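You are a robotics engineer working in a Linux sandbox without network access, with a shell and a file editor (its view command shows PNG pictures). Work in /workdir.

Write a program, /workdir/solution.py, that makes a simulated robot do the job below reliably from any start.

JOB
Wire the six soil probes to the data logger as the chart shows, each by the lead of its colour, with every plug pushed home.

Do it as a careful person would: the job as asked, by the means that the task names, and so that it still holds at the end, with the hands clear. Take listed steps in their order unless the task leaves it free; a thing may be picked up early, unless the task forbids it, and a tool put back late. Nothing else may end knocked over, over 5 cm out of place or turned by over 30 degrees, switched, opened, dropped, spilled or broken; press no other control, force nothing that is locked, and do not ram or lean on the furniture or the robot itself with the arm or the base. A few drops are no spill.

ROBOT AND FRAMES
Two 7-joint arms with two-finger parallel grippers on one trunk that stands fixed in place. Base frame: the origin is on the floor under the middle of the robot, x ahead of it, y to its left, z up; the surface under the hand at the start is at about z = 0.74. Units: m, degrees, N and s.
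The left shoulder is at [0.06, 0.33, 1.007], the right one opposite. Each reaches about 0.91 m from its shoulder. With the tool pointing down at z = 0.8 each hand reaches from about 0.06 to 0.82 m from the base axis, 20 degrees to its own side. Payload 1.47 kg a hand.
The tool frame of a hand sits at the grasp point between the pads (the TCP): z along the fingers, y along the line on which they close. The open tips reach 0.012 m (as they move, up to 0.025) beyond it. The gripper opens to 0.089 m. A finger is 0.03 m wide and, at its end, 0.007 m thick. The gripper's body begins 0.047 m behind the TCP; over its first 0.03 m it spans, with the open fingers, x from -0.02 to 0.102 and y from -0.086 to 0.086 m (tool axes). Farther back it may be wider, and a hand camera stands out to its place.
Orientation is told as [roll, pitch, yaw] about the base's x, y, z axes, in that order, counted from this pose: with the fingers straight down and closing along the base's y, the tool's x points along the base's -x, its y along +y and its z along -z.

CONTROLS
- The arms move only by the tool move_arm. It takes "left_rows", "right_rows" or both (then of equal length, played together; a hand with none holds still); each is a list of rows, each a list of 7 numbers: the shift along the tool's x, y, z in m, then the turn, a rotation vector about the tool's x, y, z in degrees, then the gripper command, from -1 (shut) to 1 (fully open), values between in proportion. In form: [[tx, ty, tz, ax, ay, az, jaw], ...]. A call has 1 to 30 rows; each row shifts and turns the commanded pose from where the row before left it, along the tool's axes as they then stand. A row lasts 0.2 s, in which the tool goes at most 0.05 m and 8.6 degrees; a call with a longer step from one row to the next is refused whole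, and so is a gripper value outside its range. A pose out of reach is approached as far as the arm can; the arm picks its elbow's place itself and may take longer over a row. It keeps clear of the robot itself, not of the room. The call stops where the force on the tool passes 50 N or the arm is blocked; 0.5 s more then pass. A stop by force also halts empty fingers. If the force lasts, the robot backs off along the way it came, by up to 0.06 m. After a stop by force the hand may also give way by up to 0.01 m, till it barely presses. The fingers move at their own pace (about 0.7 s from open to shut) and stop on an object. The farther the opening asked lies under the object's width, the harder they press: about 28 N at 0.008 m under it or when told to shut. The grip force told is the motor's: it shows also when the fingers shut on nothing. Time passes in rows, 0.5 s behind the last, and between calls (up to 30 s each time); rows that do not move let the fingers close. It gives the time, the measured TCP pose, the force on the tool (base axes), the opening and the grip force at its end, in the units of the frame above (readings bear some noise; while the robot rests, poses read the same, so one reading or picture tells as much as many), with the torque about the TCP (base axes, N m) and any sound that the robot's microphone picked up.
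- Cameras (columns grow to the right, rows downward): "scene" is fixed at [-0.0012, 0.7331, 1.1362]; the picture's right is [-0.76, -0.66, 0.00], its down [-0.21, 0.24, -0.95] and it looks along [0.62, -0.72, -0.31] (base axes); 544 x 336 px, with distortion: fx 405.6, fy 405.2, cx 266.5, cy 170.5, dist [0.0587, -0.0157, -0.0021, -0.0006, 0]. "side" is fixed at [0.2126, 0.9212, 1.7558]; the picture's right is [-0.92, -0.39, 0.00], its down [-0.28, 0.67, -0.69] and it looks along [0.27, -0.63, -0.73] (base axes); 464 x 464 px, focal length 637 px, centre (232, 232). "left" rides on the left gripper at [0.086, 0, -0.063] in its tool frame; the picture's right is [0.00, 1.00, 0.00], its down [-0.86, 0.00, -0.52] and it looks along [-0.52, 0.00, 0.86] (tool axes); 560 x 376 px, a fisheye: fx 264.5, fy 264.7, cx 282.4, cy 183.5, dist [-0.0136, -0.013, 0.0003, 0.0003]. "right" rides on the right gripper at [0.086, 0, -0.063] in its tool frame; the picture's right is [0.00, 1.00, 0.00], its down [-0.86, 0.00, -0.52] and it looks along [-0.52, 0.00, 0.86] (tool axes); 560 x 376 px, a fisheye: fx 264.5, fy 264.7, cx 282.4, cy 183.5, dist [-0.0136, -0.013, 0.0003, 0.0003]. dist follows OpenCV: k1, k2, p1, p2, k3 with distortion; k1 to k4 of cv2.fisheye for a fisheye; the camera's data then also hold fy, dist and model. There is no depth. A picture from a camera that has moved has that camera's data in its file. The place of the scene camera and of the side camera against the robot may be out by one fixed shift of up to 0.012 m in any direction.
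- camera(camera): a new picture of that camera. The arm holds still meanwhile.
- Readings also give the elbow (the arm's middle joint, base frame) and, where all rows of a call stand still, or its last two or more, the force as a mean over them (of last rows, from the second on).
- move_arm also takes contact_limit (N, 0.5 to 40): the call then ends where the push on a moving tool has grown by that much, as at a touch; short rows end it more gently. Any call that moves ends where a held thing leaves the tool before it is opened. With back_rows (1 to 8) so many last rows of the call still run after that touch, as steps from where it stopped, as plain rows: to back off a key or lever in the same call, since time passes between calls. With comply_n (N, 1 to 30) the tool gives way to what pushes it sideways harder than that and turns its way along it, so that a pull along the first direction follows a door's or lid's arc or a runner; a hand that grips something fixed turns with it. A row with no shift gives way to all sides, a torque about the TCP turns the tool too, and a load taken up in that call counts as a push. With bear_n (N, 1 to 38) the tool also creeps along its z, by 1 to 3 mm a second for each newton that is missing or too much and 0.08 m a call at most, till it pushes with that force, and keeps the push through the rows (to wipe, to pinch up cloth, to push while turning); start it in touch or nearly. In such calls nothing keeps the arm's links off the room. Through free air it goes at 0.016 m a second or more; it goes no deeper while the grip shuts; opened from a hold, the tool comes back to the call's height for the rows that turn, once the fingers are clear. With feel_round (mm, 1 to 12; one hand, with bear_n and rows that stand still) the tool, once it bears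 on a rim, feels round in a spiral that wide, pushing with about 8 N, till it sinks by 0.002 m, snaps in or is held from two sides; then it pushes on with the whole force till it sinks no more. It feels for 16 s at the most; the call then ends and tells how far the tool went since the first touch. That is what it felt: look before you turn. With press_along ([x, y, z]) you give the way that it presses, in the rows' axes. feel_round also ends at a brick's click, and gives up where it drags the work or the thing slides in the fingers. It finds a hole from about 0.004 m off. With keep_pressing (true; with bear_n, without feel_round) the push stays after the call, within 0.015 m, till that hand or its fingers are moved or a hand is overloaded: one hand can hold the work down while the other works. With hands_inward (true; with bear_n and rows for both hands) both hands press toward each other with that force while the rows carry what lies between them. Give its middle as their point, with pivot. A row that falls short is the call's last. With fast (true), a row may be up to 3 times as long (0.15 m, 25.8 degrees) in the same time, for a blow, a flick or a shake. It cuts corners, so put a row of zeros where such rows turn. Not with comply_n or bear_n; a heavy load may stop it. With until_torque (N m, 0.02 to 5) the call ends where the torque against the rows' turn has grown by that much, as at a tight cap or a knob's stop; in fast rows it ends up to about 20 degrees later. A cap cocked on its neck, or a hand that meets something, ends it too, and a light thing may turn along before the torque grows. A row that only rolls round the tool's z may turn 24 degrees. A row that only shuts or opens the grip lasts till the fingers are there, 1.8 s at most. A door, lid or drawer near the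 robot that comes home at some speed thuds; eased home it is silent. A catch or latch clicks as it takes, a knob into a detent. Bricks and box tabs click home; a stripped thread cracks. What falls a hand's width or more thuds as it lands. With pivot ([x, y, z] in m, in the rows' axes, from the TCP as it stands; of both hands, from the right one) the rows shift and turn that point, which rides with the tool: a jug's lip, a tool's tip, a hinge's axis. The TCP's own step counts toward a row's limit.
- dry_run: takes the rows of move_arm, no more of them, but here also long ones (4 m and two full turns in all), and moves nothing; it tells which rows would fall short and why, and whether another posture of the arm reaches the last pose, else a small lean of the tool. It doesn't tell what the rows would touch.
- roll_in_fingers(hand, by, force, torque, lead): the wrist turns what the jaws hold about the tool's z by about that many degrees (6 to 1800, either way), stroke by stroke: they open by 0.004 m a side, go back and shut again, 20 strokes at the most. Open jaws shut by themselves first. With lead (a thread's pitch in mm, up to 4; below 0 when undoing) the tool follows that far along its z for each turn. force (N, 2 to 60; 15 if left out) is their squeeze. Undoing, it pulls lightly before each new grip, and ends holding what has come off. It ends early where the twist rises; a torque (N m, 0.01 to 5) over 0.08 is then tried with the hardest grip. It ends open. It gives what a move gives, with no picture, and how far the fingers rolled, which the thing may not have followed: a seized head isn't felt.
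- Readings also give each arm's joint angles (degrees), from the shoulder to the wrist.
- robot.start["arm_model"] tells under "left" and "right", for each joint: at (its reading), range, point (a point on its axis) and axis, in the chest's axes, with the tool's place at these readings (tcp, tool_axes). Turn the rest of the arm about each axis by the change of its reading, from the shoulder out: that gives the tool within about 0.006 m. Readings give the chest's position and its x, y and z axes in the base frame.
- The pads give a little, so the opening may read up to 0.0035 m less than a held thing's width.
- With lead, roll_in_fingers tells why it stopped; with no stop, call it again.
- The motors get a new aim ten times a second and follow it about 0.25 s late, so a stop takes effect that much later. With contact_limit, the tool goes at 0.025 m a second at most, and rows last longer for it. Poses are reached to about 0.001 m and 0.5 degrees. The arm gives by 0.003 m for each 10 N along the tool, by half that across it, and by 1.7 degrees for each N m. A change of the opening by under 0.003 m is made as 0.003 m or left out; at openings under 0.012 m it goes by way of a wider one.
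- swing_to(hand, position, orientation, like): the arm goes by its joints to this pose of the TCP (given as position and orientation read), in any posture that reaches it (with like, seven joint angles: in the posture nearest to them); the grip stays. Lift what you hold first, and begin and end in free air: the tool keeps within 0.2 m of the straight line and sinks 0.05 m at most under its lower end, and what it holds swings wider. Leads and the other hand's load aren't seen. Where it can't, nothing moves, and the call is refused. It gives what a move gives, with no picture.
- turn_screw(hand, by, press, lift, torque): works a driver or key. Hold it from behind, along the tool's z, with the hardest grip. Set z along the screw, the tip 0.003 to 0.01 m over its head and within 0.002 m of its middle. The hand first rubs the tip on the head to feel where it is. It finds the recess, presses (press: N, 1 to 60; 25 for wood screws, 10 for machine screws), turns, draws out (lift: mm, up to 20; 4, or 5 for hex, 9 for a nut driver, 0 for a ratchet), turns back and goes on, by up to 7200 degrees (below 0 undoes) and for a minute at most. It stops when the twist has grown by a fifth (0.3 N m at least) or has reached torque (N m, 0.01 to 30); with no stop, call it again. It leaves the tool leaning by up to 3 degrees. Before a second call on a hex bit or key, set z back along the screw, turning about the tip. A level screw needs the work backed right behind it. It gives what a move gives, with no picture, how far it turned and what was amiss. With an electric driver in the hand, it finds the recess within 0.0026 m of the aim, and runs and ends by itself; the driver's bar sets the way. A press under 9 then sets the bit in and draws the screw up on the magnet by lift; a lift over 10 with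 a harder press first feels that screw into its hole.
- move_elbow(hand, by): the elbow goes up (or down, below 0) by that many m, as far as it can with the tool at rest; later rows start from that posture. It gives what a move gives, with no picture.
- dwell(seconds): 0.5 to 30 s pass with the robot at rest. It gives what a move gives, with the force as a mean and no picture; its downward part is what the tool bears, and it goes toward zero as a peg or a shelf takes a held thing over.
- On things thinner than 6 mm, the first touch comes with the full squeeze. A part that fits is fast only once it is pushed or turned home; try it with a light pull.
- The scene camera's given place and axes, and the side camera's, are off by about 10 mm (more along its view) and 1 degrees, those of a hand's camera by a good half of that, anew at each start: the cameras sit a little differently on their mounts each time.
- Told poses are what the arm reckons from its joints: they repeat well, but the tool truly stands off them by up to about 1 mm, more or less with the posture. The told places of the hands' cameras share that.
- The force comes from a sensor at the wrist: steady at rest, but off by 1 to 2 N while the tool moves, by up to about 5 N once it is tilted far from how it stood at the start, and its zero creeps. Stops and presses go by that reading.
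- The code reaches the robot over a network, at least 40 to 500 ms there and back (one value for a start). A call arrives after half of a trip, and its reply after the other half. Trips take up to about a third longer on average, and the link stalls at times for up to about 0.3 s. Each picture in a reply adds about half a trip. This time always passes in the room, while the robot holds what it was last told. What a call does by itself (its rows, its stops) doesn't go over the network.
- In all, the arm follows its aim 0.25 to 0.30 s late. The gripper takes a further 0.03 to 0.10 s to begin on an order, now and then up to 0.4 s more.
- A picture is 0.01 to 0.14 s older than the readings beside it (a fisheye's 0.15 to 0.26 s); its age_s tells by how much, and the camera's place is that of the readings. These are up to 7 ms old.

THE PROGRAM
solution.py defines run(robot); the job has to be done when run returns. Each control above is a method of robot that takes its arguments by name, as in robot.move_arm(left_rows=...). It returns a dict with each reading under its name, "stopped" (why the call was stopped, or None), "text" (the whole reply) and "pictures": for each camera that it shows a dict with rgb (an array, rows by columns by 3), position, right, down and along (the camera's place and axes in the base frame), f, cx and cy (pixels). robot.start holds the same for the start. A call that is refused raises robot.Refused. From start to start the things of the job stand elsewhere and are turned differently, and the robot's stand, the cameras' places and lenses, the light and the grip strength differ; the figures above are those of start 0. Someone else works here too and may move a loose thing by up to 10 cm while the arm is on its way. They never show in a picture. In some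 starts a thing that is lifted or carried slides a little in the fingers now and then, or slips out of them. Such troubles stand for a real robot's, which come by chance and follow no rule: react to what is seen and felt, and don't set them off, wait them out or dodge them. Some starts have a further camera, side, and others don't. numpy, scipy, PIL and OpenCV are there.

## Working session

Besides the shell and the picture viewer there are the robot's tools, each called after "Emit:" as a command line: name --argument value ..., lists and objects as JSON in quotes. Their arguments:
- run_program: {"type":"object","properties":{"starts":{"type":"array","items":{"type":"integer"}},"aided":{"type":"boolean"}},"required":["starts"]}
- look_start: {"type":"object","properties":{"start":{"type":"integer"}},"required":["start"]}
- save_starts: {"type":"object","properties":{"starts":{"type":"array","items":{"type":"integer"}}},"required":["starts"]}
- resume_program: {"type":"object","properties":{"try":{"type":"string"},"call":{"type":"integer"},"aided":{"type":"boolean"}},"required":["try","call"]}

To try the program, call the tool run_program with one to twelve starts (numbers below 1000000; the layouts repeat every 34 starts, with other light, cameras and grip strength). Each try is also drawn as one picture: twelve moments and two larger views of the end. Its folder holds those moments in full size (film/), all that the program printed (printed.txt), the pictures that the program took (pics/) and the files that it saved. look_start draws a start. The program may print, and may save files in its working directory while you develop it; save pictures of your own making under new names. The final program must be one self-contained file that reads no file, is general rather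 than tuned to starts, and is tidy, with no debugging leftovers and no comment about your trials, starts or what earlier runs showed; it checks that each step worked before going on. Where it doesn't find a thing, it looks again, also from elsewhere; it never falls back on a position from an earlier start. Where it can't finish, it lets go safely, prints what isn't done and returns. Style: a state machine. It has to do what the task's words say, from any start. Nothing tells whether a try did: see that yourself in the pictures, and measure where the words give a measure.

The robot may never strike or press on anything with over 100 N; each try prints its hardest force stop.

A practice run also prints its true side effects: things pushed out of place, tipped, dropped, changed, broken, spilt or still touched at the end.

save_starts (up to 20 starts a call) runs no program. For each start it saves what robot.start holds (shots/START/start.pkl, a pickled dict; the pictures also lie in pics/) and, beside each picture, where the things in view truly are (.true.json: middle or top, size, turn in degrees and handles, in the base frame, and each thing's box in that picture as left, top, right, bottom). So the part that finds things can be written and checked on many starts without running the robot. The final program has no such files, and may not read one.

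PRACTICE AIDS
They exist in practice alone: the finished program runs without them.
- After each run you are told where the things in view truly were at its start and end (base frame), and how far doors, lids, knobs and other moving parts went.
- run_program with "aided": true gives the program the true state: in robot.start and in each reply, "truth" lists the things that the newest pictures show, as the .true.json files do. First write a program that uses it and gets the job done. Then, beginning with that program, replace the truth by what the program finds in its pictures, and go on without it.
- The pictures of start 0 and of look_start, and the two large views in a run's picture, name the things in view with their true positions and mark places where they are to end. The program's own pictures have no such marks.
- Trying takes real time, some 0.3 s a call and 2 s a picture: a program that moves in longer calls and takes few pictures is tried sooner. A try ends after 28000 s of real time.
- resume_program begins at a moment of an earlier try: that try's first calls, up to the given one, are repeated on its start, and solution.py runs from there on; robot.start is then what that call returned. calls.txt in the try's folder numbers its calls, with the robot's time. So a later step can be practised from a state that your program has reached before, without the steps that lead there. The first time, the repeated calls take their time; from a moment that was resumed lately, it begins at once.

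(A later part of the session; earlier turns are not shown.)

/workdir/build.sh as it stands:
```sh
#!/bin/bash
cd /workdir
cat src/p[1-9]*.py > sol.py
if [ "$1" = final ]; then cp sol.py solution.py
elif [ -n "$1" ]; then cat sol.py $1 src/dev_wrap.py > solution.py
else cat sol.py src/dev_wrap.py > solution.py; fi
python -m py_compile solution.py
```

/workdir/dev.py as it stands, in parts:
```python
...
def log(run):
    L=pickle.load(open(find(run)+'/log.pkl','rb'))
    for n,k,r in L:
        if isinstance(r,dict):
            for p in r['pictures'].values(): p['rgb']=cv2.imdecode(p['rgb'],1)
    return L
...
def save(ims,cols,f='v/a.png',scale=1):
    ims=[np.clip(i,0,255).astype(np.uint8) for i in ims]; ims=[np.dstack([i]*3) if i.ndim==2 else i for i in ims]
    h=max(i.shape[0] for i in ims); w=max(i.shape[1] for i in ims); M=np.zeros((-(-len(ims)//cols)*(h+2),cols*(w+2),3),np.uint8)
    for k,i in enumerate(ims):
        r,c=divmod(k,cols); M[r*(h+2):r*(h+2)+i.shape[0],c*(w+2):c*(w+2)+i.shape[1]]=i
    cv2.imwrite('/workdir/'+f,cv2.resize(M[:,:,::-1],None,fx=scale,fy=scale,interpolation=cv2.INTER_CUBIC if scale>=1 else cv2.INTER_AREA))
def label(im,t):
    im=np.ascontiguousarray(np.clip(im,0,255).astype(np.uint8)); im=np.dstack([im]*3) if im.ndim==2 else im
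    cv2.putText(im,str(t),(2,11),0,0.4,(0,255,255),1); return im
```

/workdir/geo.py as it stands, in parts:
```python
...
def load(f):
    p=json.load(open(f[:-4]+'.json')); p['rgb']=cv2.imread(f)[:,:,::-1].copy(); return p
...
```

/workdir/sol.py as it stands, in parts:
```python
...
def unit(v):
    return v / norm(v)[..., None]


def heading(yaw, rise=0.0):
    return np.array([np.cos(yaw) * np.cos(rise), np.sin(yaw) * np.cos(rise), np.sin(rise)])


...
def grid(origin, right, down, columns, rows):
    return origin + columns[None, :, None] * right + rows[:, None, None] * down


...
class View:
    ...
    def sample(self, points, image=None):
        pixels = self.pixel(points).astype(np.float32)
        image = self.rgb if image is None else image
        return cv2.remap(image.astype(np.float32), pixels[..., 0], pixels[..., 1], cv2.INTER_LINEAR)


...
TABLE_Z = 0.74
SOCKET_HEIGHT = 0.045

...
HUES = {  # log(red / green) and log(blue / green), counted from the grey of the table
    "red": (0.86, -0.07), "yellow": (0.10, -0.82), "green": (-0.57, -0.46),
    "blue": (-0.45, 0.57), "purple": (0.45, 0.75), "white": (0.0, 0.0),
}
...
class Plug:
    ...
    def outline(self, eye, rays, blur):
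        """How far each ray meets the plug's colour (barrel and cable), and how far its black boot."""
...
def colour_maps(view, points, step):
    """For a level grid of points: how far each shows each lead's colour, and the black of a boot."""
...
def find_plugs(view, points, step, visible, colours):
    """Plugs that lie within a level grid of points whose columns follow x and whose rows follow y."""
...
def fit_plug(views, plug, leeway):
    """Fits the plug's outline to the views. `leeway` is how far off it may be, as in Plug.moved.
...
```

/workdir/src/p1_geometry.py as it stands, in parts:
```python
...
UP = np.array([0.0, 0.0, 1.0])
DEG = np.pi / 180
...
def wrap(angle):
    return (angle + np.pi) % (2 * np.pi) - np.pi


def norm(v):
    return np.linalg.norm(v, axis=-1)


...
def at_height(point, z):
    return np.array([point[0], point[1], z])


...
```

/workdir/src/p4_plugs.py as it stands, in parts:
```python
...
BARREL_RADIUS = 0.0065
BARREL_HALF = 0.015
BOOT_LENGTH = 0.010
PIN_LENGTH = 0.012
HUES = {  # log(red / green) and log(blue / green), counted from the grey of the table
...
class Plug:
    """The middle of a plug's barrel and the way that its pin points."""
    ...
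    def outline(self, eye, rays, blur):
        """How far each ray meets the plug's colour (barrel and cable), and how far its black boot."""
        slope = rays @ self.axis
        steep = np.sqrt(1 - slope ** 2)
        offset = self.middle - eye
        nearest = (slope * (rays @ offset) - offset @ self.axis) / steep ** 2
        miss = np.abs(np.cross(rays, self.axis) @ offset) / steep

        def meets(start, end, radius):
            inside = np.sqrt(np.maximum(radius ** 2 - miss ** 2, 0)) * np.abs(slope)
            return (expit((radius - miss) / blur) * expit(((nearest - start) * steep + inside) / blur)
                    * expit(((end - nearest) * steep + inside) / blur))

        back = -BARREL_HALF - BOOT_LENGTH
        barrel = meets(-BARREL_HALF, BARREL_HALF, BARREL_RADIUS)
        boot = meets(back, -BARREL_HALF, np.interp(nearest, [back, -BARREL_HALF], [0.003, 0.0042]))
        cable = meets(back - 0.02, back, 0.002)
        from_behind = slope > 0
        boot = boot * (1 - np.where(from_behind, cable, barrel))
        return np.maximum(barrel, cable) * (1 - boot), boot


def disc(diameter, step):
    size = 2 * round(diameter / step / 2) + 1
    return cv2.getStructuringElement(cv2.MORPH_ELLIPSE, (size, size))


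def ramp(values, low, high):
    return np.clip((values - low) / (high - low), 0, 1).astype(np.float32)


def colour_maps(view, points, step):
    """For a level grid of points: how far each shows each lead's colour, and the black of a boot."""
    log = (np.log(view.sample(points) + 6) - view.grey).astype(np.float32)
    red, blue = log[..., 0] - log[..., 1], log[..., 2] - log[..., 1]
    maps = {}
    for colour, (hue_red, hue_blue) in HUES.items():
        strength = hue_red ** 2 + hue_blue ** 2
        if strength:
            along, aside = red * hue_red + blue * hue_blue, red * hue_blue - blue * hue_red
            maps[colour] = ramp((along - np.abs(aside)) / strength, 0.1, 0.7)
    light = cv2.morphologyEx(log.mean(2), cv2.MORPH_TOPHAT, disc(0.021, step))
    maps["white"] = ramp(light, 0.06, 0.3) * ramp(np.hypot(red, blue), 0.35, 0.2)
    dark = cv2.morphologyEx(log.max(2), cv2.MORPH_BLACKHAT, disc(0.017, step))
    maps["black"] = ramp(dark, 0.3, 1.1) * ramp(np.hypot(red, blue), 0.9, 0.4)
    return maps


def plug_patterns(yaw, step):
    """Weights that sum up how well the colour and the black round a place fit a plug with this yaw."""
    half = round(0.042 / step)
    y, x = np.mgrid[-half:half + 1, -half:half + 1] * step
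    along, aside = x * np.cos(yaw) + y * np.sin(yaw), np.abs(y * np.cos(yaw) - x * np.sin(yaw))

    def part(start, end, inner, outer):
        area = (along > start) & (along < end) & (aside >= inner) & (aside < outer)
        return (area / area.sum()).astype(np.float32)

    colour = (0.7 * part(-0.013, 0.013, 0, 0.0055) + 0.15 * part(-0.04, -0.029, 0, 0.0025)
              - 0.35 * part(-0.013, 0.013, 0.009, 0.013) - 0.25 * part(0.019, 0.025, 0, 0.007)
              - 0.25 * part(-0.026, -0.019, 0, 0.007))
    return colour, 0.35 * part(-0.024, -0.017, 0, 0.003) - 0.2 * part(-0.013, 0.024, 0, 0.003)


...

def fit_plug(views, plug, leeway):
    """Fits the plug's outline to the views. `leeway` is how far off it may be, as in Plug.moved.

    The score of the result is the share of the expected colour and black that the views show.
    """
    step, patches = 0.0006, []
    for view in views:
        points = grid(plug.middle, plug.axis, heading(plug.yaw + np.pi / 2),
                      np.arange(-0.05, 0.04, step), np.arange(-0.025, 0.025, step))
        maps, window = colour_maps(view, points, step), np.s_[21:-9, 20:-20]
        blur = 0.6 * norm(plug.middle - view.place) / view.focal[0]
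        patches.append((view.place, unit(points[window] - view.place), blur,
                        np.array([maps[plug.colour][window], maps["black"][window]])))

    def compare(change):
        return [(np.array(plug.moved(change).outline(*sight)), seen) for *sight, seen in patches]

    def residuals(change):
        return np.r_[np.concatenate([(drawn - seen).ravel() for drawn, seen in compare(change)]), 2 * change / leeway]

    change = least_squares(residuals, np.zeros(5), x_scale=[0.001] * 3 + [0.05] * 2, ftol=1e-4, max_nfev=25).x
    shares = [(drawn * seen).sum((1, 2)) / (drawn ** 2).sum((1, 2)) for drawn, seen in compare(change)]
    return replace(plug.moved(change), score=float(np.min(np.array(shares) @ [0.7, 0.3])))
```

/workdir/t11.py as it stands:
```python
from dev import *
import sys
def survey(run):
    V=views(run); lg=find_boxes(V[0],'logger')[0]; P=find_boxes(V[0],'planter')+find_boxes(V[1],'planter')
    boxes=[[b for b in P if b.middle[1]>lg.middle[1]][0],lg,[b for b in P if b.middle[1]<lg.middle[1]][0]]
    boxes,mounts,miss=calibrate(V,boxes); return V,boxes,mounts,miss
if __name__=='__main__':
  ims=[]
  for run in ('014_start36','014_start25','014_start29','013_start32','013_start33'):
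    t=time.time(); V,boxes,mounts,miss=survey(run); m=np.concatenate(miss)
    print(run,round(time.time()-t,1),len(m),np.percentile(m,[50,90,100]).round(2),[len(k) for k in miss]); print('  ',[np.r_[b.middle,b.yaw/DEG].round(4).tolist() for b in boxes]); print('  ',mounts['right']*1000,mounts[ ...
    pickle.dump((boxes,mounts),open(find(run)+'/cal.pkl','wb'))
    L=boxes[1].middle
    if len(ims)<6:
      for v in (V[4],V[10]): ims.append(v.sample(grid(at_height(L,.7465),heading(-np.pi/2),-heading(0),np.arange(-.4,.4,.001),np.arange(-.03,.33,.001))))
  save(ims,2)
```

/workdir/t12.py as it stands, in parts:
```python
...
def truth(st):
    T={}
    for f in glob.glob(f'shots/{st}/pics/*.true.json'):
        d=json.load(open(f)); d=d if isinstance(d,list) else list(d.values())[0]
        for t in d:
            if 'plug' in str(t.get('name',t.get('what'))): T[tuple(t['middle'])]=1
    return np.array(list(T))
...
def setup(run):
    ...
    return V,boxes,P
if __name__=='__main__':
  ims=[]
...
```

View /workdir/v/a.png

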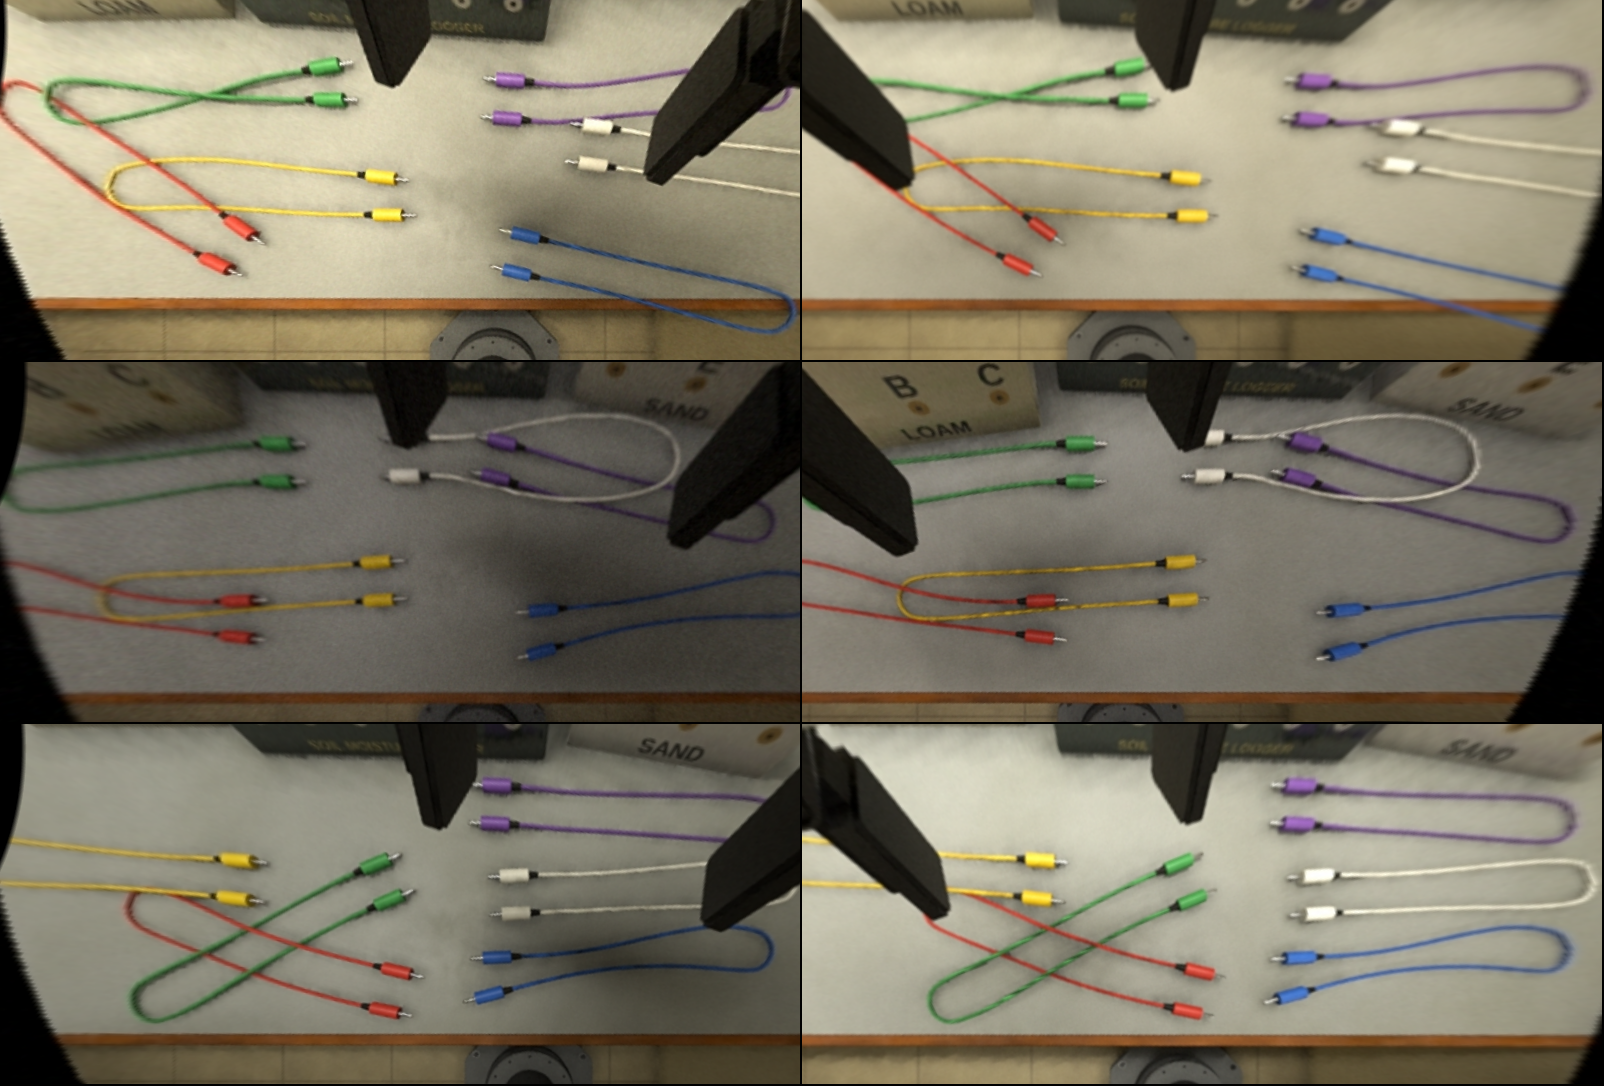

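```bash
cd /workdir && python - <<'E'
s=open('t12.py').read()
s=s.replace("d=json.load(open(f)); d=d if isinstance(d,list) else list(d.values())[0]","d=json.load(open(f))['things']").replace("t['middle']","t['centre']")
open('t12.py','w').write(s)
E
python t12.py
```

```text
014_start36 [5.1698 5.1292 4.9513] [5.2815 5.2356 5.0749]
  4 2.8 11.6  p107/97(-) p106/98(-) b106/94(1.3) g106/96(1.4) g105/98(0.3) b105/96(1.2) w103/103(1.3) w102/92(1.1) y100/88(1.1) w98/103(-) y92/86(1.2) r87/87(2.4) r84/82(1.3) w72/128(-) w71/82(-) w70/75(-) p69/58(-) p68/62(-) w68/73(-) w68/71(-) w66/86(-) w66/79(-) w65/105(-) w64/54(-) g62/54(-) b62/55(-) b62/56(-) g61/56(-) w61/53(-) w61/57(-) w57/67(-) w57/85(-) w57/93(-) g55/67(-) w54/93(-) y54/46(-) w54/67(-) w53/79(-) w53/100(-) w53/116(-) w53/84(-) w53/80(-) w53/89(-) w52/75(-) w52/81(-) w51/76(-) w51/84(-) w50/32(-) p50/52(-) w50/73(-) w49/73(-) y48/44(-) w47/79(-) w47/76(-) g47/55(-) w47/64(-) w46/69(-)
  6 3.4 10.5  g113/103(0.5) y113/98(0.5) g111/107(-0.5) y107/97(0.6) p106/98(-) p105/96(-) w97/83(2.1) b97/87(1.7) b96/88(1.3) w89/98(2.3) w74/73(-) w73/86(-) g72/68(-) g71/65(-) w70/81(-) w66/88(-) y66/59(-) w65/80(-) y64/60(-) w64/90(-) p63/48(-) p63/51(-) w62/72(-) w61/87(-) w59/80(-) w57/69(-) w57/60(-) w56/44(-) w55/71(-) w53/59(-) w52/70(-) b51/43(-) w51/77(-) w49/79(-) w49/84(-) w49/38(-) b48/40(-) w48/81(-) w47/66(-) g46/67(-) w45/88(-)
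  10 2.5 10.7  g111/100(-0.4) y109/93(0.6) g108/96(0.8) y106/94(0.3) r100/90(0.7) r98/92(1.3) p93/86(-) p87/81(-) b77/70(3.8) w77/77(-) b77/70(3.6) w74/61(5.0) w72/83(-) g70/66(-) g68/63(-) w68/72(-) w67/65(-) y64/60(-) w62/85(-) w61/80(-) w61/80(-) y61/60(-) w60/63(-) w59/57(-) w58/85(-) w55/82(-) w55/44(-) g54/64(-) r54/48(-) r54/49(-) w53/49(-) w52/72(-) y52/46(-) w52/62(-) w50/75(-) g49/55(-) w48/78(-) w48/79(-) w48/38(-) w48/34(-) p47/39(-) w47/76(-) w46/59(-) w46/52(-)
  12 3.4 10.3  g107/93(1.3) p106/97(-) g105/94(0.3) y104/89(1.2) p102/93(-) y91/83(1.2) r87/77(2.2) r87/82(2.9) w69/78(-) w64/64(-) w63/66(-) p63/55(-) w62/76(-) g61/54(-) w59/77(-) w59/58(-) w57/68(-) w57/66(-) g57/55(-) w57/61(-) y56/49(-) w56/66(-) w55/75(-) y53/45(-) p52/45(-) w51/57(-) w49/42(-) b49/39(-) g47/58(-) w46/29(-)
014_start25 [4.5154 4.4828 4.4011] [4.8816 4.8427 4.7517]
  4 4.3 9.6  w116/94(-0.5) p109/96(-) p101/91(-) b100/90(0.9) b99/90(2.0) y90/84(2.1) g89/86(3.4) y85/85(2.6) g84/80(3.6) w73/67(-) r71/72(5.0) r71/72(3.7) p68/62(-) w63/62(-) b58/48(-) p58/52(-) w57/54(-) b57/47(-) w54/58(-) w52/52(-) w51/50(-) w51/44(-) w50/43(-) w49/45(-) y48/51(-) w47/44(-) w46/48(-) y46/44(-) g46/41(-) y45/43(-)
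  6 2.4 9.1  w113/94(-0.1) w111/98(0.3) y108/95(1.9) y107/95(1.0) g106/98(2.3) p106/93(-) g105/97(2.2) p100/89(-) b87/75(1.6) b81/72(3.0) w81/72(-) w74/72(-) w73/61(-) g73/59(-) w69/58(-) p64/50(-) w64/74(-) y62/57(-) y60/57(-) w60/66(-) p58/45(-) w57/51(-) w54/56(-) g53/48(-) w52/48(-) w45/45(-) w45/70(-)
  10 2.3 9.5  g114/98(1.1) g112/104(1.3) y110/99(0.7) y108/98(1.0) r108/98(1.4) p107/100(-) r107/96(0.9) w104/96(0.5) p102/96(-) b87/85(2.2) w84/90(1.8) b76/78(3.8) w76/71(-) g74/65(-) w72/74(-) y69/66(-) y69/65(-) w68/62(-) g67/60(-) w65/58(-) w64/55(-) p64/54(-) r63/58(-) r62/55(-) w60/57(-) p59/49(-) w58/62(-) y56/49(-) y55/51(-) w55/61(-) w55/55(-) w54/76(-) w52/52(-) w51/42(-) w50/66(-) w49/52(-) w48/52(-) y47/43(-) w46/69(-) b46/41(-)
  12 2.3 7.7  w113/102(0.0) w112/99(-0.4) p112/102(-) p109/103(-) g106/96(2.4) g105/97(2.7) y104/93(2.0) y101/92(2.4) r89/83(2.7) r84/81(3.8) w76/71(-) p73/63(-) w70/66(-) p68/63(-) w66/63(-) g65/52(-) g61/52(-) y61/51(-) y60/51(-) w56/60(-) w54/58(-) w54/63(-) w53/55(-) w53/56(-) w52/60(-) w52/57(-) w52/69(-) w48/74(-) w48/36(-) w48/51(-) w47/61(-) w47/64(-) w46/73(-)
014_start29 [4.8915 4.875  4.7598] [5.1547 5.1406 5.0315]
  4 4.3 14.8  b110/95(2.2) w110/96(1.2) w109/91(1.0) p109/95(-) g107/101(0.8) p106/100(-) g106/99(0.4) b106/97(2.2) r102/92(0.8) r101/92(0.7) y70/79(2.4) y70/79(3.3) p67/62(-) g67/59(-) w65/78(-) w65/56(-) p65/58(-) w65/56(-) w65/58(-) w65/60(-) g65/57(-) b63/58(-) w63/57(-) w62/71(-) b62/57(-) w61/57(-) w60/74(-) w59/62(-) w58/69(-) r56/49(-) w56/76(-) r56/48(-) w56/61(-) w55/48(-) w53/73(-) w52/51(-) w52/36(-) w52/80(-) w51/81(-) w49/77(-) w49/75(-) w49/64(-) w49/40(-) y48/50(-) w48/27(-) w48/80(-) w47/29(-) w47/77(-) w47/42(-) w46/73(-) w46/78(-) w45/33(-)
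  6 2.2 7.2  g113/104(0.5) r112/99(0.1) g112/100(0.0) r109/99(0.1) p107/97(-) p106/95(-) w105/92(1.5) b105/90(2.5) w100/90(1.6) b99/90(2.6) g70/67(-) w70/77(-) w69/64(-) r68/60(-) g67/63(-) p65/47(-) r64/59(-) p63/52(-) w62/51(-) w60/55(-) w58/56(-) w57/46(-) b57/45(-) w57/61(-) b57/47(-) w55/48(-) w55/45(-) w55/68(-) w52/58(-) w51/82(-) w49/46(-) w49/84(-) w49/55(-)
  10 3.4 10.3  r110/97(0.6) r109/97(0.6) g109/98(0.4) g108/98(0.2) y102/94(1.3) y101/96(1.7) p100/91(-) p99/92(-) w95/83(1.3) b93/82(2.6) w92/82(1.5) b89/82(2.8) w87/107(-) w76/86(-) w70/82(-) w70/75(-) w68/81(-) w67/85(-) g65/64(-) w65/48(-) r65/63(-) y65/56(-) w65/76(-) g65/64(-) w64/101(-) r62/59(-) w62/70(-) w59/75(-) w58/73(-) w58/33(-) w58/50(-) y57/55(-) p57/45(-) p56/46(-) w56/55(-) w52/43(-) w52/55(-) w52/32(-) w52/76(-) w51/33(-) w50/87(-) w49/41(-) w49/82(-) w48/35(-) w48/57(-) w47/31(-) w47/94(-) w45/40(-)
  12 2.8 11.0  b110/94(2.6) p109/99(-) w109/96(2.1) w108/92(2.0) g106/96(0.2) g106/95(-0.1) p106/101(-) r104/92(0.4) b101/94(2.6) r100/91(0.3) y79/78(2.0) y78/81(2.5) w74/67(-) b70/53(-) w69/54(-) w68/68(-) p68/61(-) p68/60(-) w66/63(-) w65/80(-) g64/55(-) w63/58(-) b63/53(-) w62/48(-) g61/54(-) w59/84(-) r59/50(-) r56/49(-) w55/75(-) w55/78(-) w54/72(-) w54/50(-) w54/49(-) w53/89(-) w53/80(-) w50/30(-) w48/29(-) w47/29(-) w45/49(-)
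013_start32 [4.8566 4.8057 4.702 ] [4.9287 4.7783 4.6321]
  4 2.7 9.9  p108/94(-) g106/95(2.2) g106/94(2.8) p105/91(-) b104/95(0.6) b103/94(0.8) r102/89(2.6) r102/88(2.3) w95/92(0.0) w88/99(-0.4) y80/79(5.3) y77/75(4.9) w71/84(-) w67/93(-) g66/53(-) w64/59(-) p64/57(-) b63/58(-) g63/52(-) w62/69(-) w61/67(-) w61/72(-) b60/56(-) p60/53(-) w59/54(-) w59/78(-) w57/69(-) w57/43(-) w56/62(-) r55/46(-) w53/55(-) r52/45(-) w52/49(-) w50/56(-) w50/73(-) w49/73(-) w49/53(-) w48/74(-) w48/62(-) w47/79(-) w47/42(-) w47/48(-) w47/41(-) w47/52(-) w46/69(-) y45/43(-) w45/41(-)
  6 2.2 7.5  r113/97(0.7) r111/98(0.8) g111/102(0.8) g108/99(1.0) p108/94(-) p107/92(-) w97/86(1.9) b96/88(1.8) b96/89(1.9) w81/88(0.5) w79/75(-) y75/71(-2.6) g69/62(-) g69/64(-) w68/78(-) w67/74(-) w67/74(-) r64/57(-) r64/56(-) w61/50(-) w60/61(-) w59/77(-) p58/48(-) p57/46(-) w57/46(-) w57/48(-) w56/48(-) b53/44(-) b52/44(-) w51/78(-) w49/75(-) w47/43(-) b47/21(-) w46/42(-) w45/40(-)
  10 2.8 8.6  r110/95(1.0) r109/95(1.2) g108/94(1.4) g105/97(1.2) y102/90(1.7) p101/94(-) p98/86(-) y90/84(2.6) b87/78(2.1) b85/79(1.9) w85/75(2.3) g67/60(-) w67/81(2.0) g66/62(-) r62/58(-) w61/46(-) w61/56(-) w61/71(-) w60/80(-) r60/56(-) w58/74(-) w57/58(-) w57/70(-) p56/46(-) w56/50(-) w56/81(-) w56/50(-) y55/48(-) w54/50(-) w52/63(-) p52/41(-) w50/63(-) w49/79(-) w49/53(-) y47/55(-) w46/34(-) w45/57(-) w45/43(-)
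  12 2.4 7.4  p111/95(-) p110/97(-) g109/97(1.5) g106/94(1.8) r103/90(2.0) r103/90(2.1) b101/89(0.9) b99/88(0.8) y84/75(5.5) y83/76(4.1) w77/78(-) w71/79(-) w69/77(-) p67/58(-) g65/55(-) p64/54(-) w64/65(-) g63/52(-) b63/48(-) w62/59(-) w61/68(-) b60/49(-) w59/51(-) w59/83(-) w57/57(-) w57/61(-) r56/48(-) r54/47(-) w49/34(-) w47/49(-) w47/42(-) w46/43(-) w45/41(-)
013_start33 [5.0018 4.9943 4.8649] [5.2043 5.15   4.9881]
  4 2.7 13.4  b112/99(-0.0) b111/100(0.2) p111/99(-) p111/97(-) w106/98(-0.4) w104/95(-0.7) r90/87(3.4) g85/92(3.7) g82/93(3.0) y79/83(4.7) r77/81(3.8) y70/79(4.4) w69/81(-) p67/55(-) p67/58(-) w66/90(-) w66/62(-) b65/66(-) b64/67(-) w64/59(-) w63/88(-) w63/63(-) w62/52(-) w61/63(-) w60/80(-) w59/58(-) w59/82(-) w58/88(-) w56/75(-) w55/67(-) w54/78(-) w53/70(-) w53/52(-) w53/73(-) w52/64(-) w51/47(-) w50/86(-) r50/44(-) w49/82(-) w49/60(-) g48/51(-) w48/77(-) w48/79(-) w48/79(-) w47/75(-) w47/54(-) g46/47(-) w45/55(-)
  6 2.6 6.5  b111/98(0.7) b110/98(0.4) w103/92(-0.3) w101/95(-0.2) p100/95(-) g96/102(1.7) w84/86(-) g82/80(-3.2) w76/90(-) b65/58(-) w65/82(-) b63/57(-) w62/49(-) w61/52(-) w61/61(-) w60/58(-) w58/63(-) w56/89(-) p55/45(-) w55/65(-) w49/72(-) w47/55(-) w47/67(-)
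  10 2.6 10.4  g112/101(1.8) b109/94(0.8) r108/94(2.1) y108/95(2.0) b108/94(1.2) r107/96(1.7) g107/103(1.2) w100/92(0.3) w97/91(0.4) y91/86(2.4) p90/92(-) p86/83(-) w75/68(-) w72/86(-) g71/63(-) g68/61(-) y65/57(-) r63/55(-) b63/53(-) w63/86(-) w63/74(-) b62/53(-) r62/54(-) w62/65(-) w60/63(-) w60/83(-) w59/49(-) w58/60(-) w58/64(-) w58/49(-) w57/57(-) w56/46(-) w55/55(-) w54/84(-) w53/61(-) w52/46(-) w51/89(-) w50/77(-) w49/79(-) w48/83(-) y48/44(-) w47/52(-) w46/0(-) w46/38(-) w46/68(-) w45/78(-)
  12 2.5 7.2  p111/101(-) b111/96(0.4) b110/96(0.1) w109/100(0.0) w103/94(-0.4) g100/92(3.2) r97/86(2.8) p96/96(-) r89/83(3.7) y78/78(4.1) w74/66(-) w72/88(-) w69/57(-) y68/69(5.2) b64/60(-) p64/57(-) w64/53(-) b63/60(-) w62/60(-) w60/64(-) g57/48(-) w57/81(-) w57/69(-) w57/75(-) w57/59(-) w56/73(-) w56/73(-) w54/75(-) w52/67(-) r52/44(-) w50/65(-) w46/80(-)
```

```bash
cd /workdir && cat > t13.py <<'E'
from t12 import *
import sol
ims=[]
for run,k in (('014_start29',6),('014_start36',6),('013_start33',4)):
    V,boxes,P=setup(run); T=truth(run.split('start')[1]); v=V[k]
    for p in find_plugs(v,P,.0015,v.vis,HUES)[:8:2]:
        f=fit_plug([v],p,np.array([.01,.01,.0005,.3,.02]))
        G=grid(f.middle,f.axis,heading(f.yaw+np.pi/2),np.arange(-.04,.04,.0002),np.arange(-.012,.012,.0002))
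        im=v.sample(G); m=colour_maps(v,G,.0002); a,b=f.outline(v.place,unit(G-v.place),.0003)
        im[::6,::25]=(255,0,255)
        ims.append(label(np.vstack([im,np.dstack([m[p.colour],m['black'],np.maximum(a,b*.5)*.6])*255]),f'{np.degrees(np.arcsin(unit(f.middle-v.place)@f.axis)):.0f}'))
save(ims,4)
E
python t13.py
```

```text
(no output)
```

View /workdir/v/a.png

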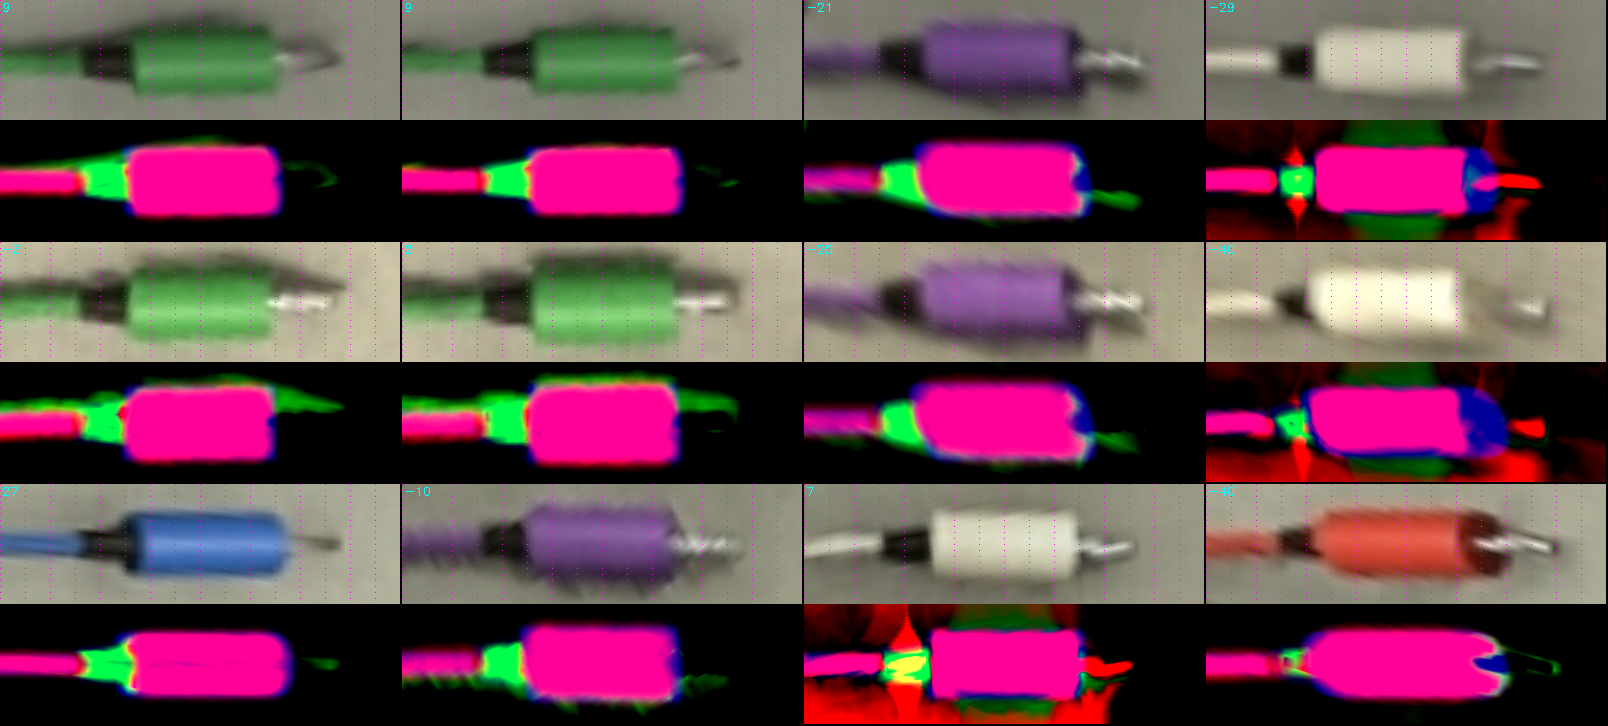

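```bash
cd /workdir && python - <<'E'
s=open('src/p4_plugs.py').read()
s=s.replace("BARREL_HALF = 0.015","BARREL_HALF = 0.014").replace("PIN_LENGTH = 0.012","PIN_LENGTH = 0.014")
a=s.index("def plug_patterns"); b=s.index("def fit_plug")
s=s[:a]+'''def find_plugs(maps, points, step, colour):
    """The plugs of a colour in the maps of a grid whose columns follow x and whose rows follow y."""
    rows, columns = np.nonzero(cv2.GaussianBlur(maps[colour], (0, 0), 0.003 / step) > 0.6)
    yaws = np.arange(0, 2 * np.pi, 10 * DEG)

    def share(name, along, aside):
        """For each place and yaw: the map's mean at these millimetres along and beside the plug."""
        offsets = np.add.outer(along, 1j * np.array(aside)).ravel() * np.exp(1j * yaws)[:, None] / (1000 * step)
        spots = np.round((columns + 1j * rows)[:, None, None] + offsets)
        return maps[name][np.clip(spots.imag.astype(int), 0, points.shape[0] - 1),
                          np.clip(spots.real.astype(int), 0, points.shape[1] - 1)].mean(-1)

    barrel = share(colour, np.linspace(-12, 12, 7), [-4, 0, 4])
    spill = (share(colour, np.linspace(-12, 12, 5), [-11, 11]) + share(colour, [-21, 21], [-5, 5])) / 2
    boot = 0.4 + 0.5 * ramp(share("black", [-22, -20, -18], [-1.5, 1.5]), 0.1, 0.7)
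    scores = barrel * (1 - spill) * (boot + 0.1 * share(colour, [-29, -33], [0]))
    plugs = []
    for i in np.argsort(-scores.max(1)):
        middle = points[rows[i], columns[i]]
        if scores[i].max() > 0.45 and all(norm(middle - plug.middle) > 0.0125 for plug in plugs):
            plugs.append(Plug(colour, middle, wrap(yaws[scores[i].argmax()]), score=scores[i].max()))
    return plugs


'''+s[b:]
s=s.replace('''    light = cv2.morphologyEx(log.mean(2), cv2.MORPH_TOPHAT, disc(0.021, step))
    maps["white"] = ramp(light, 0.06, 0.3) * ramp(np.hypot(red, blue), 0.35, 0.2)
''','''    light = cv2.GaussianBlur(log.mean(2), (0, 0), 0.0005 / step)
    around = cv2.medianBlur((50 * np.clip(light + 3, 0, 5)).astype(np.uint8), len(disc(0.04, step))) / 50 - 3
    maps["white"] = (ramp(cv2.morphologyEx(light, cv2.MORPH_TOPHAT, disc(0.021, step)), 0.06, 0.25)
                     * ramp(light - around, 0.02, 0.14) * ramp(np.hypot(red, blue), 0.4, 0.25))
''')
s=s.replace("[0.003, 0.0042]","[0.003, 0.0045]")
open('src/p4_plugs.py','w').write(s)
s=open('t12.py').read()
s=s[:s.index("if __name__")]+'''def detect(v,P):
    m={k:x*v.vis for k,x in colour_maps(v,P,.0015).items()}
    return [p for c in HUES for p in find_plugs(m,P,.0015,c)]
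if __name__=='__main__':
  rec=[]; t=time.time(); n=0
  for run in ('014_start36','014_start25','014_start29','013_start32','013_start33'):
    V,boxes,P=setup(run); T=truth(run.split('start')[1])
    for k in range(2,len(V)):
        v=V[k]; n+=1
        for p in detect(v,P):
            d=T-(p.middle+p.axis*.002); e=d[norm(d).argmin()]; ang=np.degrees(np.arcsin(unit(p.middle-v.place)@p.axis))
            good=norm(e)<.008 and (np.sin(p.yaw)<0)==(p.colour in('red','yellow','green'))
            if good and ang>0 and p.score>.8: f=fit_plug([v],p,np.array([.01,.01,.0005,.3,.02])); d=T-(f.middle+f.axis*.002); e=d[norm(d).argmin()]; rec.append((p.colour,good,p.score,ang,e@f.axis*1000,f.score))
            elif p.colour!='purple': rec.append((p.colour,good,p.score,ang,np.nan,np.nan))
            if not good and p.colour!='purple' and p.score>.6: print(run,k,p.colour,p.middle,round(p.yaw/DEG),p.score)
  print((time.time()-t)/n)
  for c in HUES:
    R=[r for r in rec if r[0]==c]
    if R: print(c,'true',np.percentile([r[2] for r in R if r[1]],[0,10,50]).round(2),sum(r[1] for r in R),'false',np.sort([r[2] for r in R if not r[1]])[-4:].round(2),'err',np.nanpercentile([r[4] for r in R],[0,50,100]).round(1),'fit',np.nanpercentile([r[5] for r in R],[0,50]).round(2))
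'''
open('t12.py','w').write(s)
E
./build.sh x_survey.py; python t12.py
```

```text
014_start36 2 white [0.5578 0.1625 0.7464] 70 0.62827337
014_start36 4 white [ 0.5863 -0.3535  0.7464] -50 0.6469356
014_start36 4 white [ 0.6013 -0.2995  0.7464] -40 0.6443017
014_start36 7 white [0.5563 0.1625 0.7464] 70 0.60001296
014_start36 12 white [0.3223 0.0125 0.7464] 110 0.64311504
014_start25 3 green [0.598  0.1314 0.7457] 70 0.7550641
014_start25 4 green [0.5995 0.1329 0.7457] 70 0.7264301
014_start25 6 white [0.6055 0.1704 0.7457] 70 0.60505295
014_start25 7 green [0.5965 0.1704 0.7457] 100 0.6565199
014_start29 5 white [0.3116 0.1779 0.7461] -140 0.61509705
013_start32 3 yellow [0.4742 0.106  0.7446] -110 0.6142445
013_start32 7 yellow [0.5027 0.0805 0.7446] 50 0.71560746
013_start32 7 yellow [0.4727 0.1045 0.7446] -110 0.67610705
013_start32 7 white [ 0.5252 -0.0455  0.7446] -50 0.62246865
013_start32 7 white [ 0.5117 -0.248   0.7446] -100 0.61274606
013_start32 8 yellow [0.4727 0.1015 0.7446] 70 0.642306
013_start33 4 green [0.539  0.2941 0.7456] 80 0.7907149
013_start33 6 green [0.542  0.2941 0.7456] 70 0.6846145
013_start33 6 white [0.5585 0.3016 0.7456] -140 0.6222972
013_start33 7 yellow [0.5075 0.3361 0.7456] 60 0.6169453
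0.9975883267142556
red true [0.46 0.73 0.99] 74 false [0.46 0.58] err [-0.7 -0.1  0.7] fit [0.97 0.99]
yellow true [0.47 0.55 0.96] 85 false [0.62 0.64 0.68 0.72] err [-0.6  0.   1. ] fit [0.95 0.98]
green true [0.71 0.88 1.  ] 104 false [0.68 0.73 0.76 0.79] err [-1.1 -0.2  1.3] fit [0.97 1.02]
blue true [0.55 0.81 0.96] 78 false [] err [-1.2 -0.2  1.6] fit [0.96 1.  ]
white true [0.47 0.79 1.  ] 101 false [0.63 0.64 0.64 0.65] err [-1.2 -0.7  0.8] fit [0.83 0.93]
```

```bash
cd /workdir
cat > t14.py <<'E'
from t12 import *
ims=[]
for run in ('014_start36','014_start25','013_start32'):
    V,boxes,P=setup(run); b=boxes[1]
    for v in (V[0],V[1],V[7]):
        o=at_height(b.middle+b.inward*0.13,0.74); down=-heading(0,60*DEG)
        a=v.sample(grid(o,heading(-np.pi/2),down,np.arange(-.26,.26,.001),np.arange(-.40,-.06,.001)))
        lab=np.hstack([v.sample(grid(s,x.across,-UP,np.arange(-.021,.021,.001),np.arange(-.045,.0,.001))) for x in boxes for s in x.sockets])
        ims.append(np.vstack([a[:,:504],lab]))
save(ims,3)
E
python t14.py
```

```text
(no output)
```

View /workdir/v/a.png

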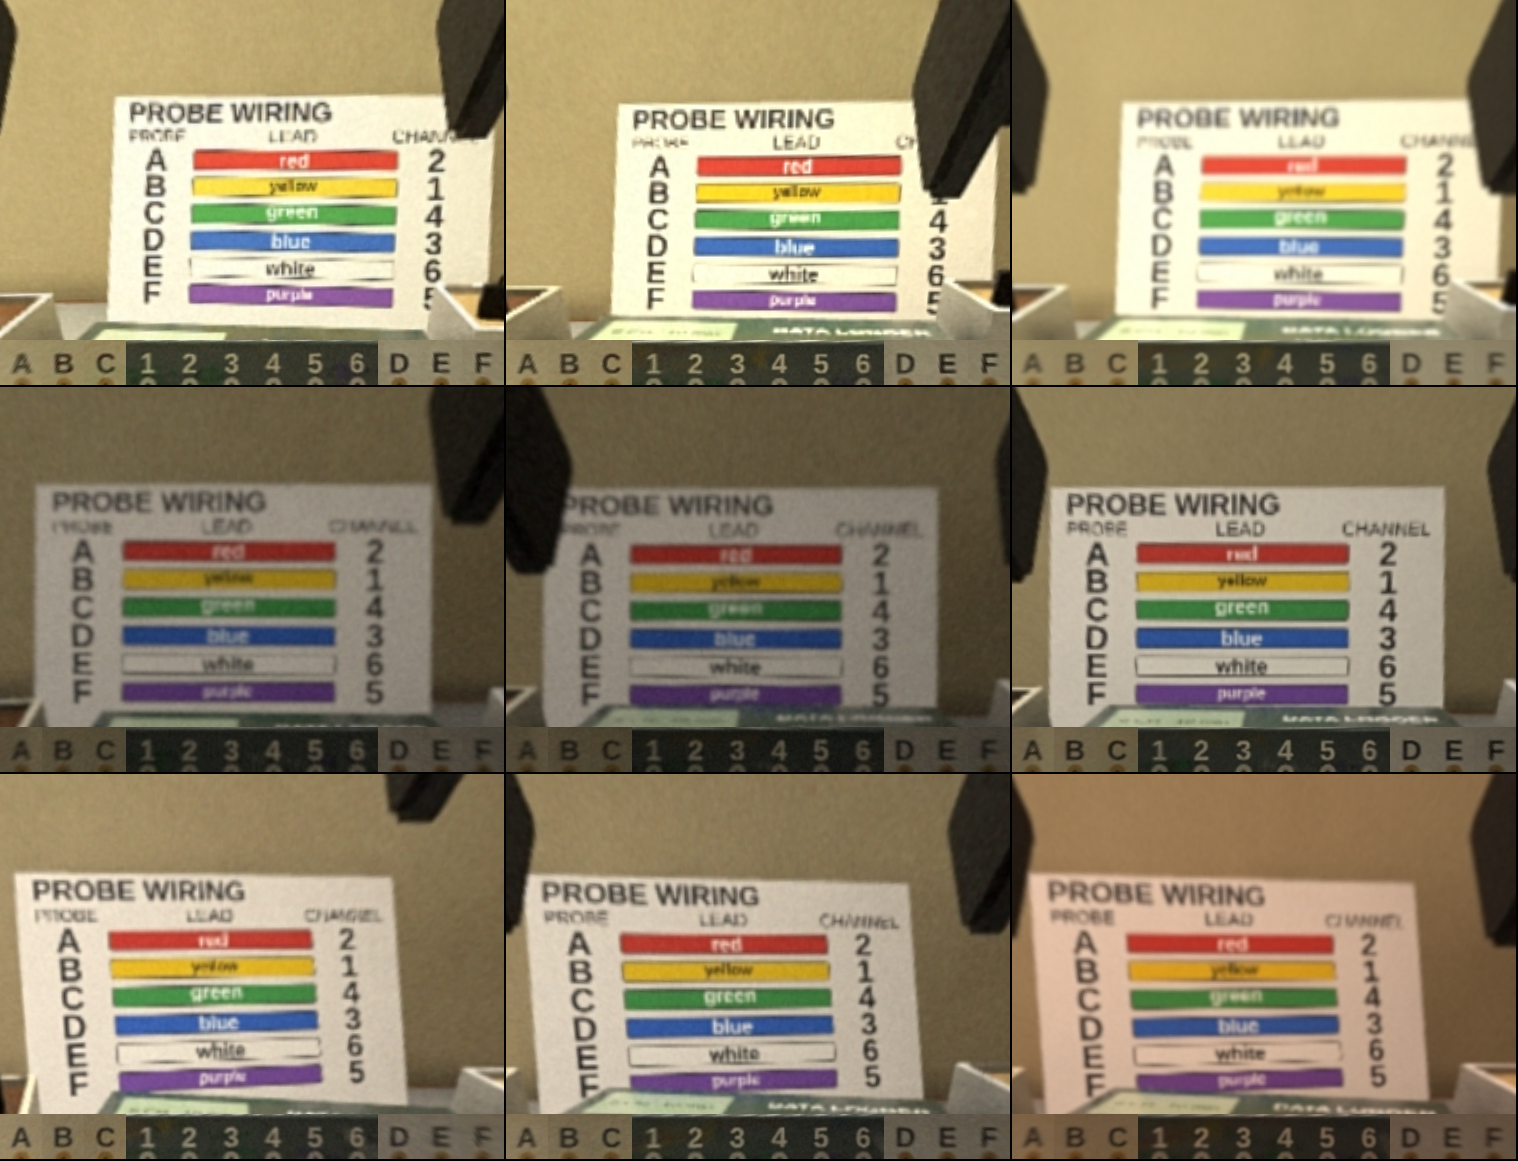

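```bash
cd /workdir && git init -q . 2>/dev/null; mv src/p4_plugs.py src/p3_plugs.py && cat > src/p4_chart.py <<'E'
# ---------------------------------------------------------------- the chart

@dataclass
class Socket:
    """A socket by its box and its number on that box, and the colour of the lead that belongs in it."""
    box: int
    number: int
    colour: str
    done: bool = False


def chart_rows(view, logger):
    """The middles of the left and the right end of each colour's bar on the chart, or None.

    The white bar hardly shows, so it gets each free row in turn; all these guesses are returned.
    """
    step = 0.001
    points = grid(at_height(logger.middle + 0.13 * logger.inward, TABLE_Z), heading(-np.pi / 2),
                  -heading(0, 60 * DEG), np.arange(-0.32, 0.32, step), np.arange(-0.4, -0.04, step))
    maps, bars = colour_maps(view, points, step), {}
    for colour in [name for name in HUES if name != "white"]:
        mask = cv2.morphologyEx((maps[colour] > 0.75).astype(np.uint8), cv2.MORPH_CLOSE, np.ones((3, 15), np.uint8))
        mask = cv2.morphologyEx(mask, cv2.MORPH_OPEN, np.ones((5, 5), np.uint8))
        _, labels, sizes, _ = cv2.connectedComponentsWithStats(mask)
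        for label, (left, _, width, height, area) in enumerate(sizes):
            if 150 < width < 270 and 10 < area / width < 30 and height < 45:
                rows, columns = np.nonzero(labels == label)
                ends = np.array([left, left + width - 1])
                bars[colour] = points[np.polyval(np.polyfit(columns, rows, 1), ends).round().astype(int), ends]
    if len(bars) < len(HUES) - 1:
        return []
    ends = np.array(list(bars.values()))
    drops = ends[:, :, 2].mean(1).max() - ends[:, :, 2].mean(1)
    numbers = np.round(drops / np.median(np.diff(np.sort(drops)))).astype(int)
    pitch, top = np.polyfit(numbers, ends.reshape(-1, 6), 1).reshape(2, 2, 3)
    free = [n for n in range(numbers.max() - 5, 6) if n not in numbers]
    return [{colour: (top + n * pitch, pitch) for colour, n in zip([*bars, "white"], [*numbers, white])}
            for white in free]


def glyph_match(view, centre, right, down, box, socket):
    """How much the sign at a place on the chart looks like the label over a socket."""
    cell, label = np.arange(-0.017, 0.0171, 0.001), np.arange(-0.012, 0.0121, 0.001)
    sign = view.sample(grid(centre, right, down, cell, cell)).mean(2)
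    model = view.sample(grid(socket + 0.022 * UP, box.across, -UP, label, label)).mean(2)
    match = cv2.matchTemplate(sign, -model if box.kind == "logger" else model, cv2.TM_CCOEFF_NORMED)
    return np.nan_to_num(match).max()


def read_chart(views, boxes):
    """The twelve sockets with their colours, or None where the views don't tell them for sure.

    The letters and digits on the chart are matched with the labels over the sockets.
    """
    places = [[(b, n) for b, box in enumerate(boxes) for n in range(len(box.sockets)) if box.kind == kind]
              for kind in ("planter", "logger")]

    def match_table(view, rows):
        table = np.zeros((2, len(HUES), 6))
        for side, row, column in np.ndindex(table.shape):
            (left, right), pitch = rows[list(HUES)[row]]
            b, n = places[side][column]
            table[side, row, column] = glyph_match(
                view, left + (right - left) * (-0.185, 1.19)[side], (right - left) / 0.19,
                pitch[side] / 0.025, boxes[b], boxes[b].sockets[n])
        return table

    tables = []
    for view in views:
        guesses = [match_table(view, rows) for rows in chart_rows(view, boxes[LOGGER])]
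        if guesses:
            tables.append(max(guesses, key=lambda table: table.max(2).sum()))
    sockets = []
    for side, table in zip(places, np.max(tables, 0) if tables else []):
        rows, columns = linear_sum_assignment(table, maximize=True)
        if np.sum((table.argmax(1) != columns) | (table[rows, columns] < 0.65)) > 1:
            return None
        sockets += [Socket(*side[column], colour) for colour, column in zip(HUES, columns)]
    return sockets or None


E
sed -i 's/^SOCKET_HEIGHT = 0.045/SOCKET_HEIGHT = 0.045\nLOGGER = 1  # the boxes are listed from left to right/' src/p2_sockets.py
./build.sh x_survey.py; cat > t14.py <<'E'
from t12 import *
import sol
o=sol.linear_sum_assignment
def spy(t,**k):
    r,c=o(t,**k); u=t.copy(); u[r,c]=0; print('   ',t[r,c].round(2),(t[r,c]-u.max(1)).round(2)); return r,c
sol.linear_sum_assignment=spy
for run in ('014_start36','014_start25','014_start29','013_start32','013_start33'):
    V,boxes,P=setup(run); t=time.time()
    s=read_chart([V[0],V[1],V[7]],boxes); print(run,[len(chart_rows(v,boxes[1])) for v in (V[0],V[1],V[7])],s and [(k.box,k.number) for k in s],round(time.time()-t,1))
E
python t14.py
```

```text
014_start36 [0, 0, 0] None 0.8
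014_start25 [0, 0, 0] None 1.1
014_start29 [0, 0, 0] None 0.7
013_start32 [0, 0, 0] None 0.6
    [0.96 0.94 0.92 0.92 0.94 0.92] [0.32 0.12 0.19 0.16 0.25 0.13]
    [0.89 0.95 0.92 0.91 0.82 0.93] [0.14 0.24 0.23 0.14 0.12 0.06]
013_start33 [0, 1, 0] [(0, 0), (0, 1), (0, 2), (2, 0), (2, 2), (2, 1), (1, 1), (1, 0), (1, 3), (1, 2), (1, 4), (1, 5)] 1.0
```

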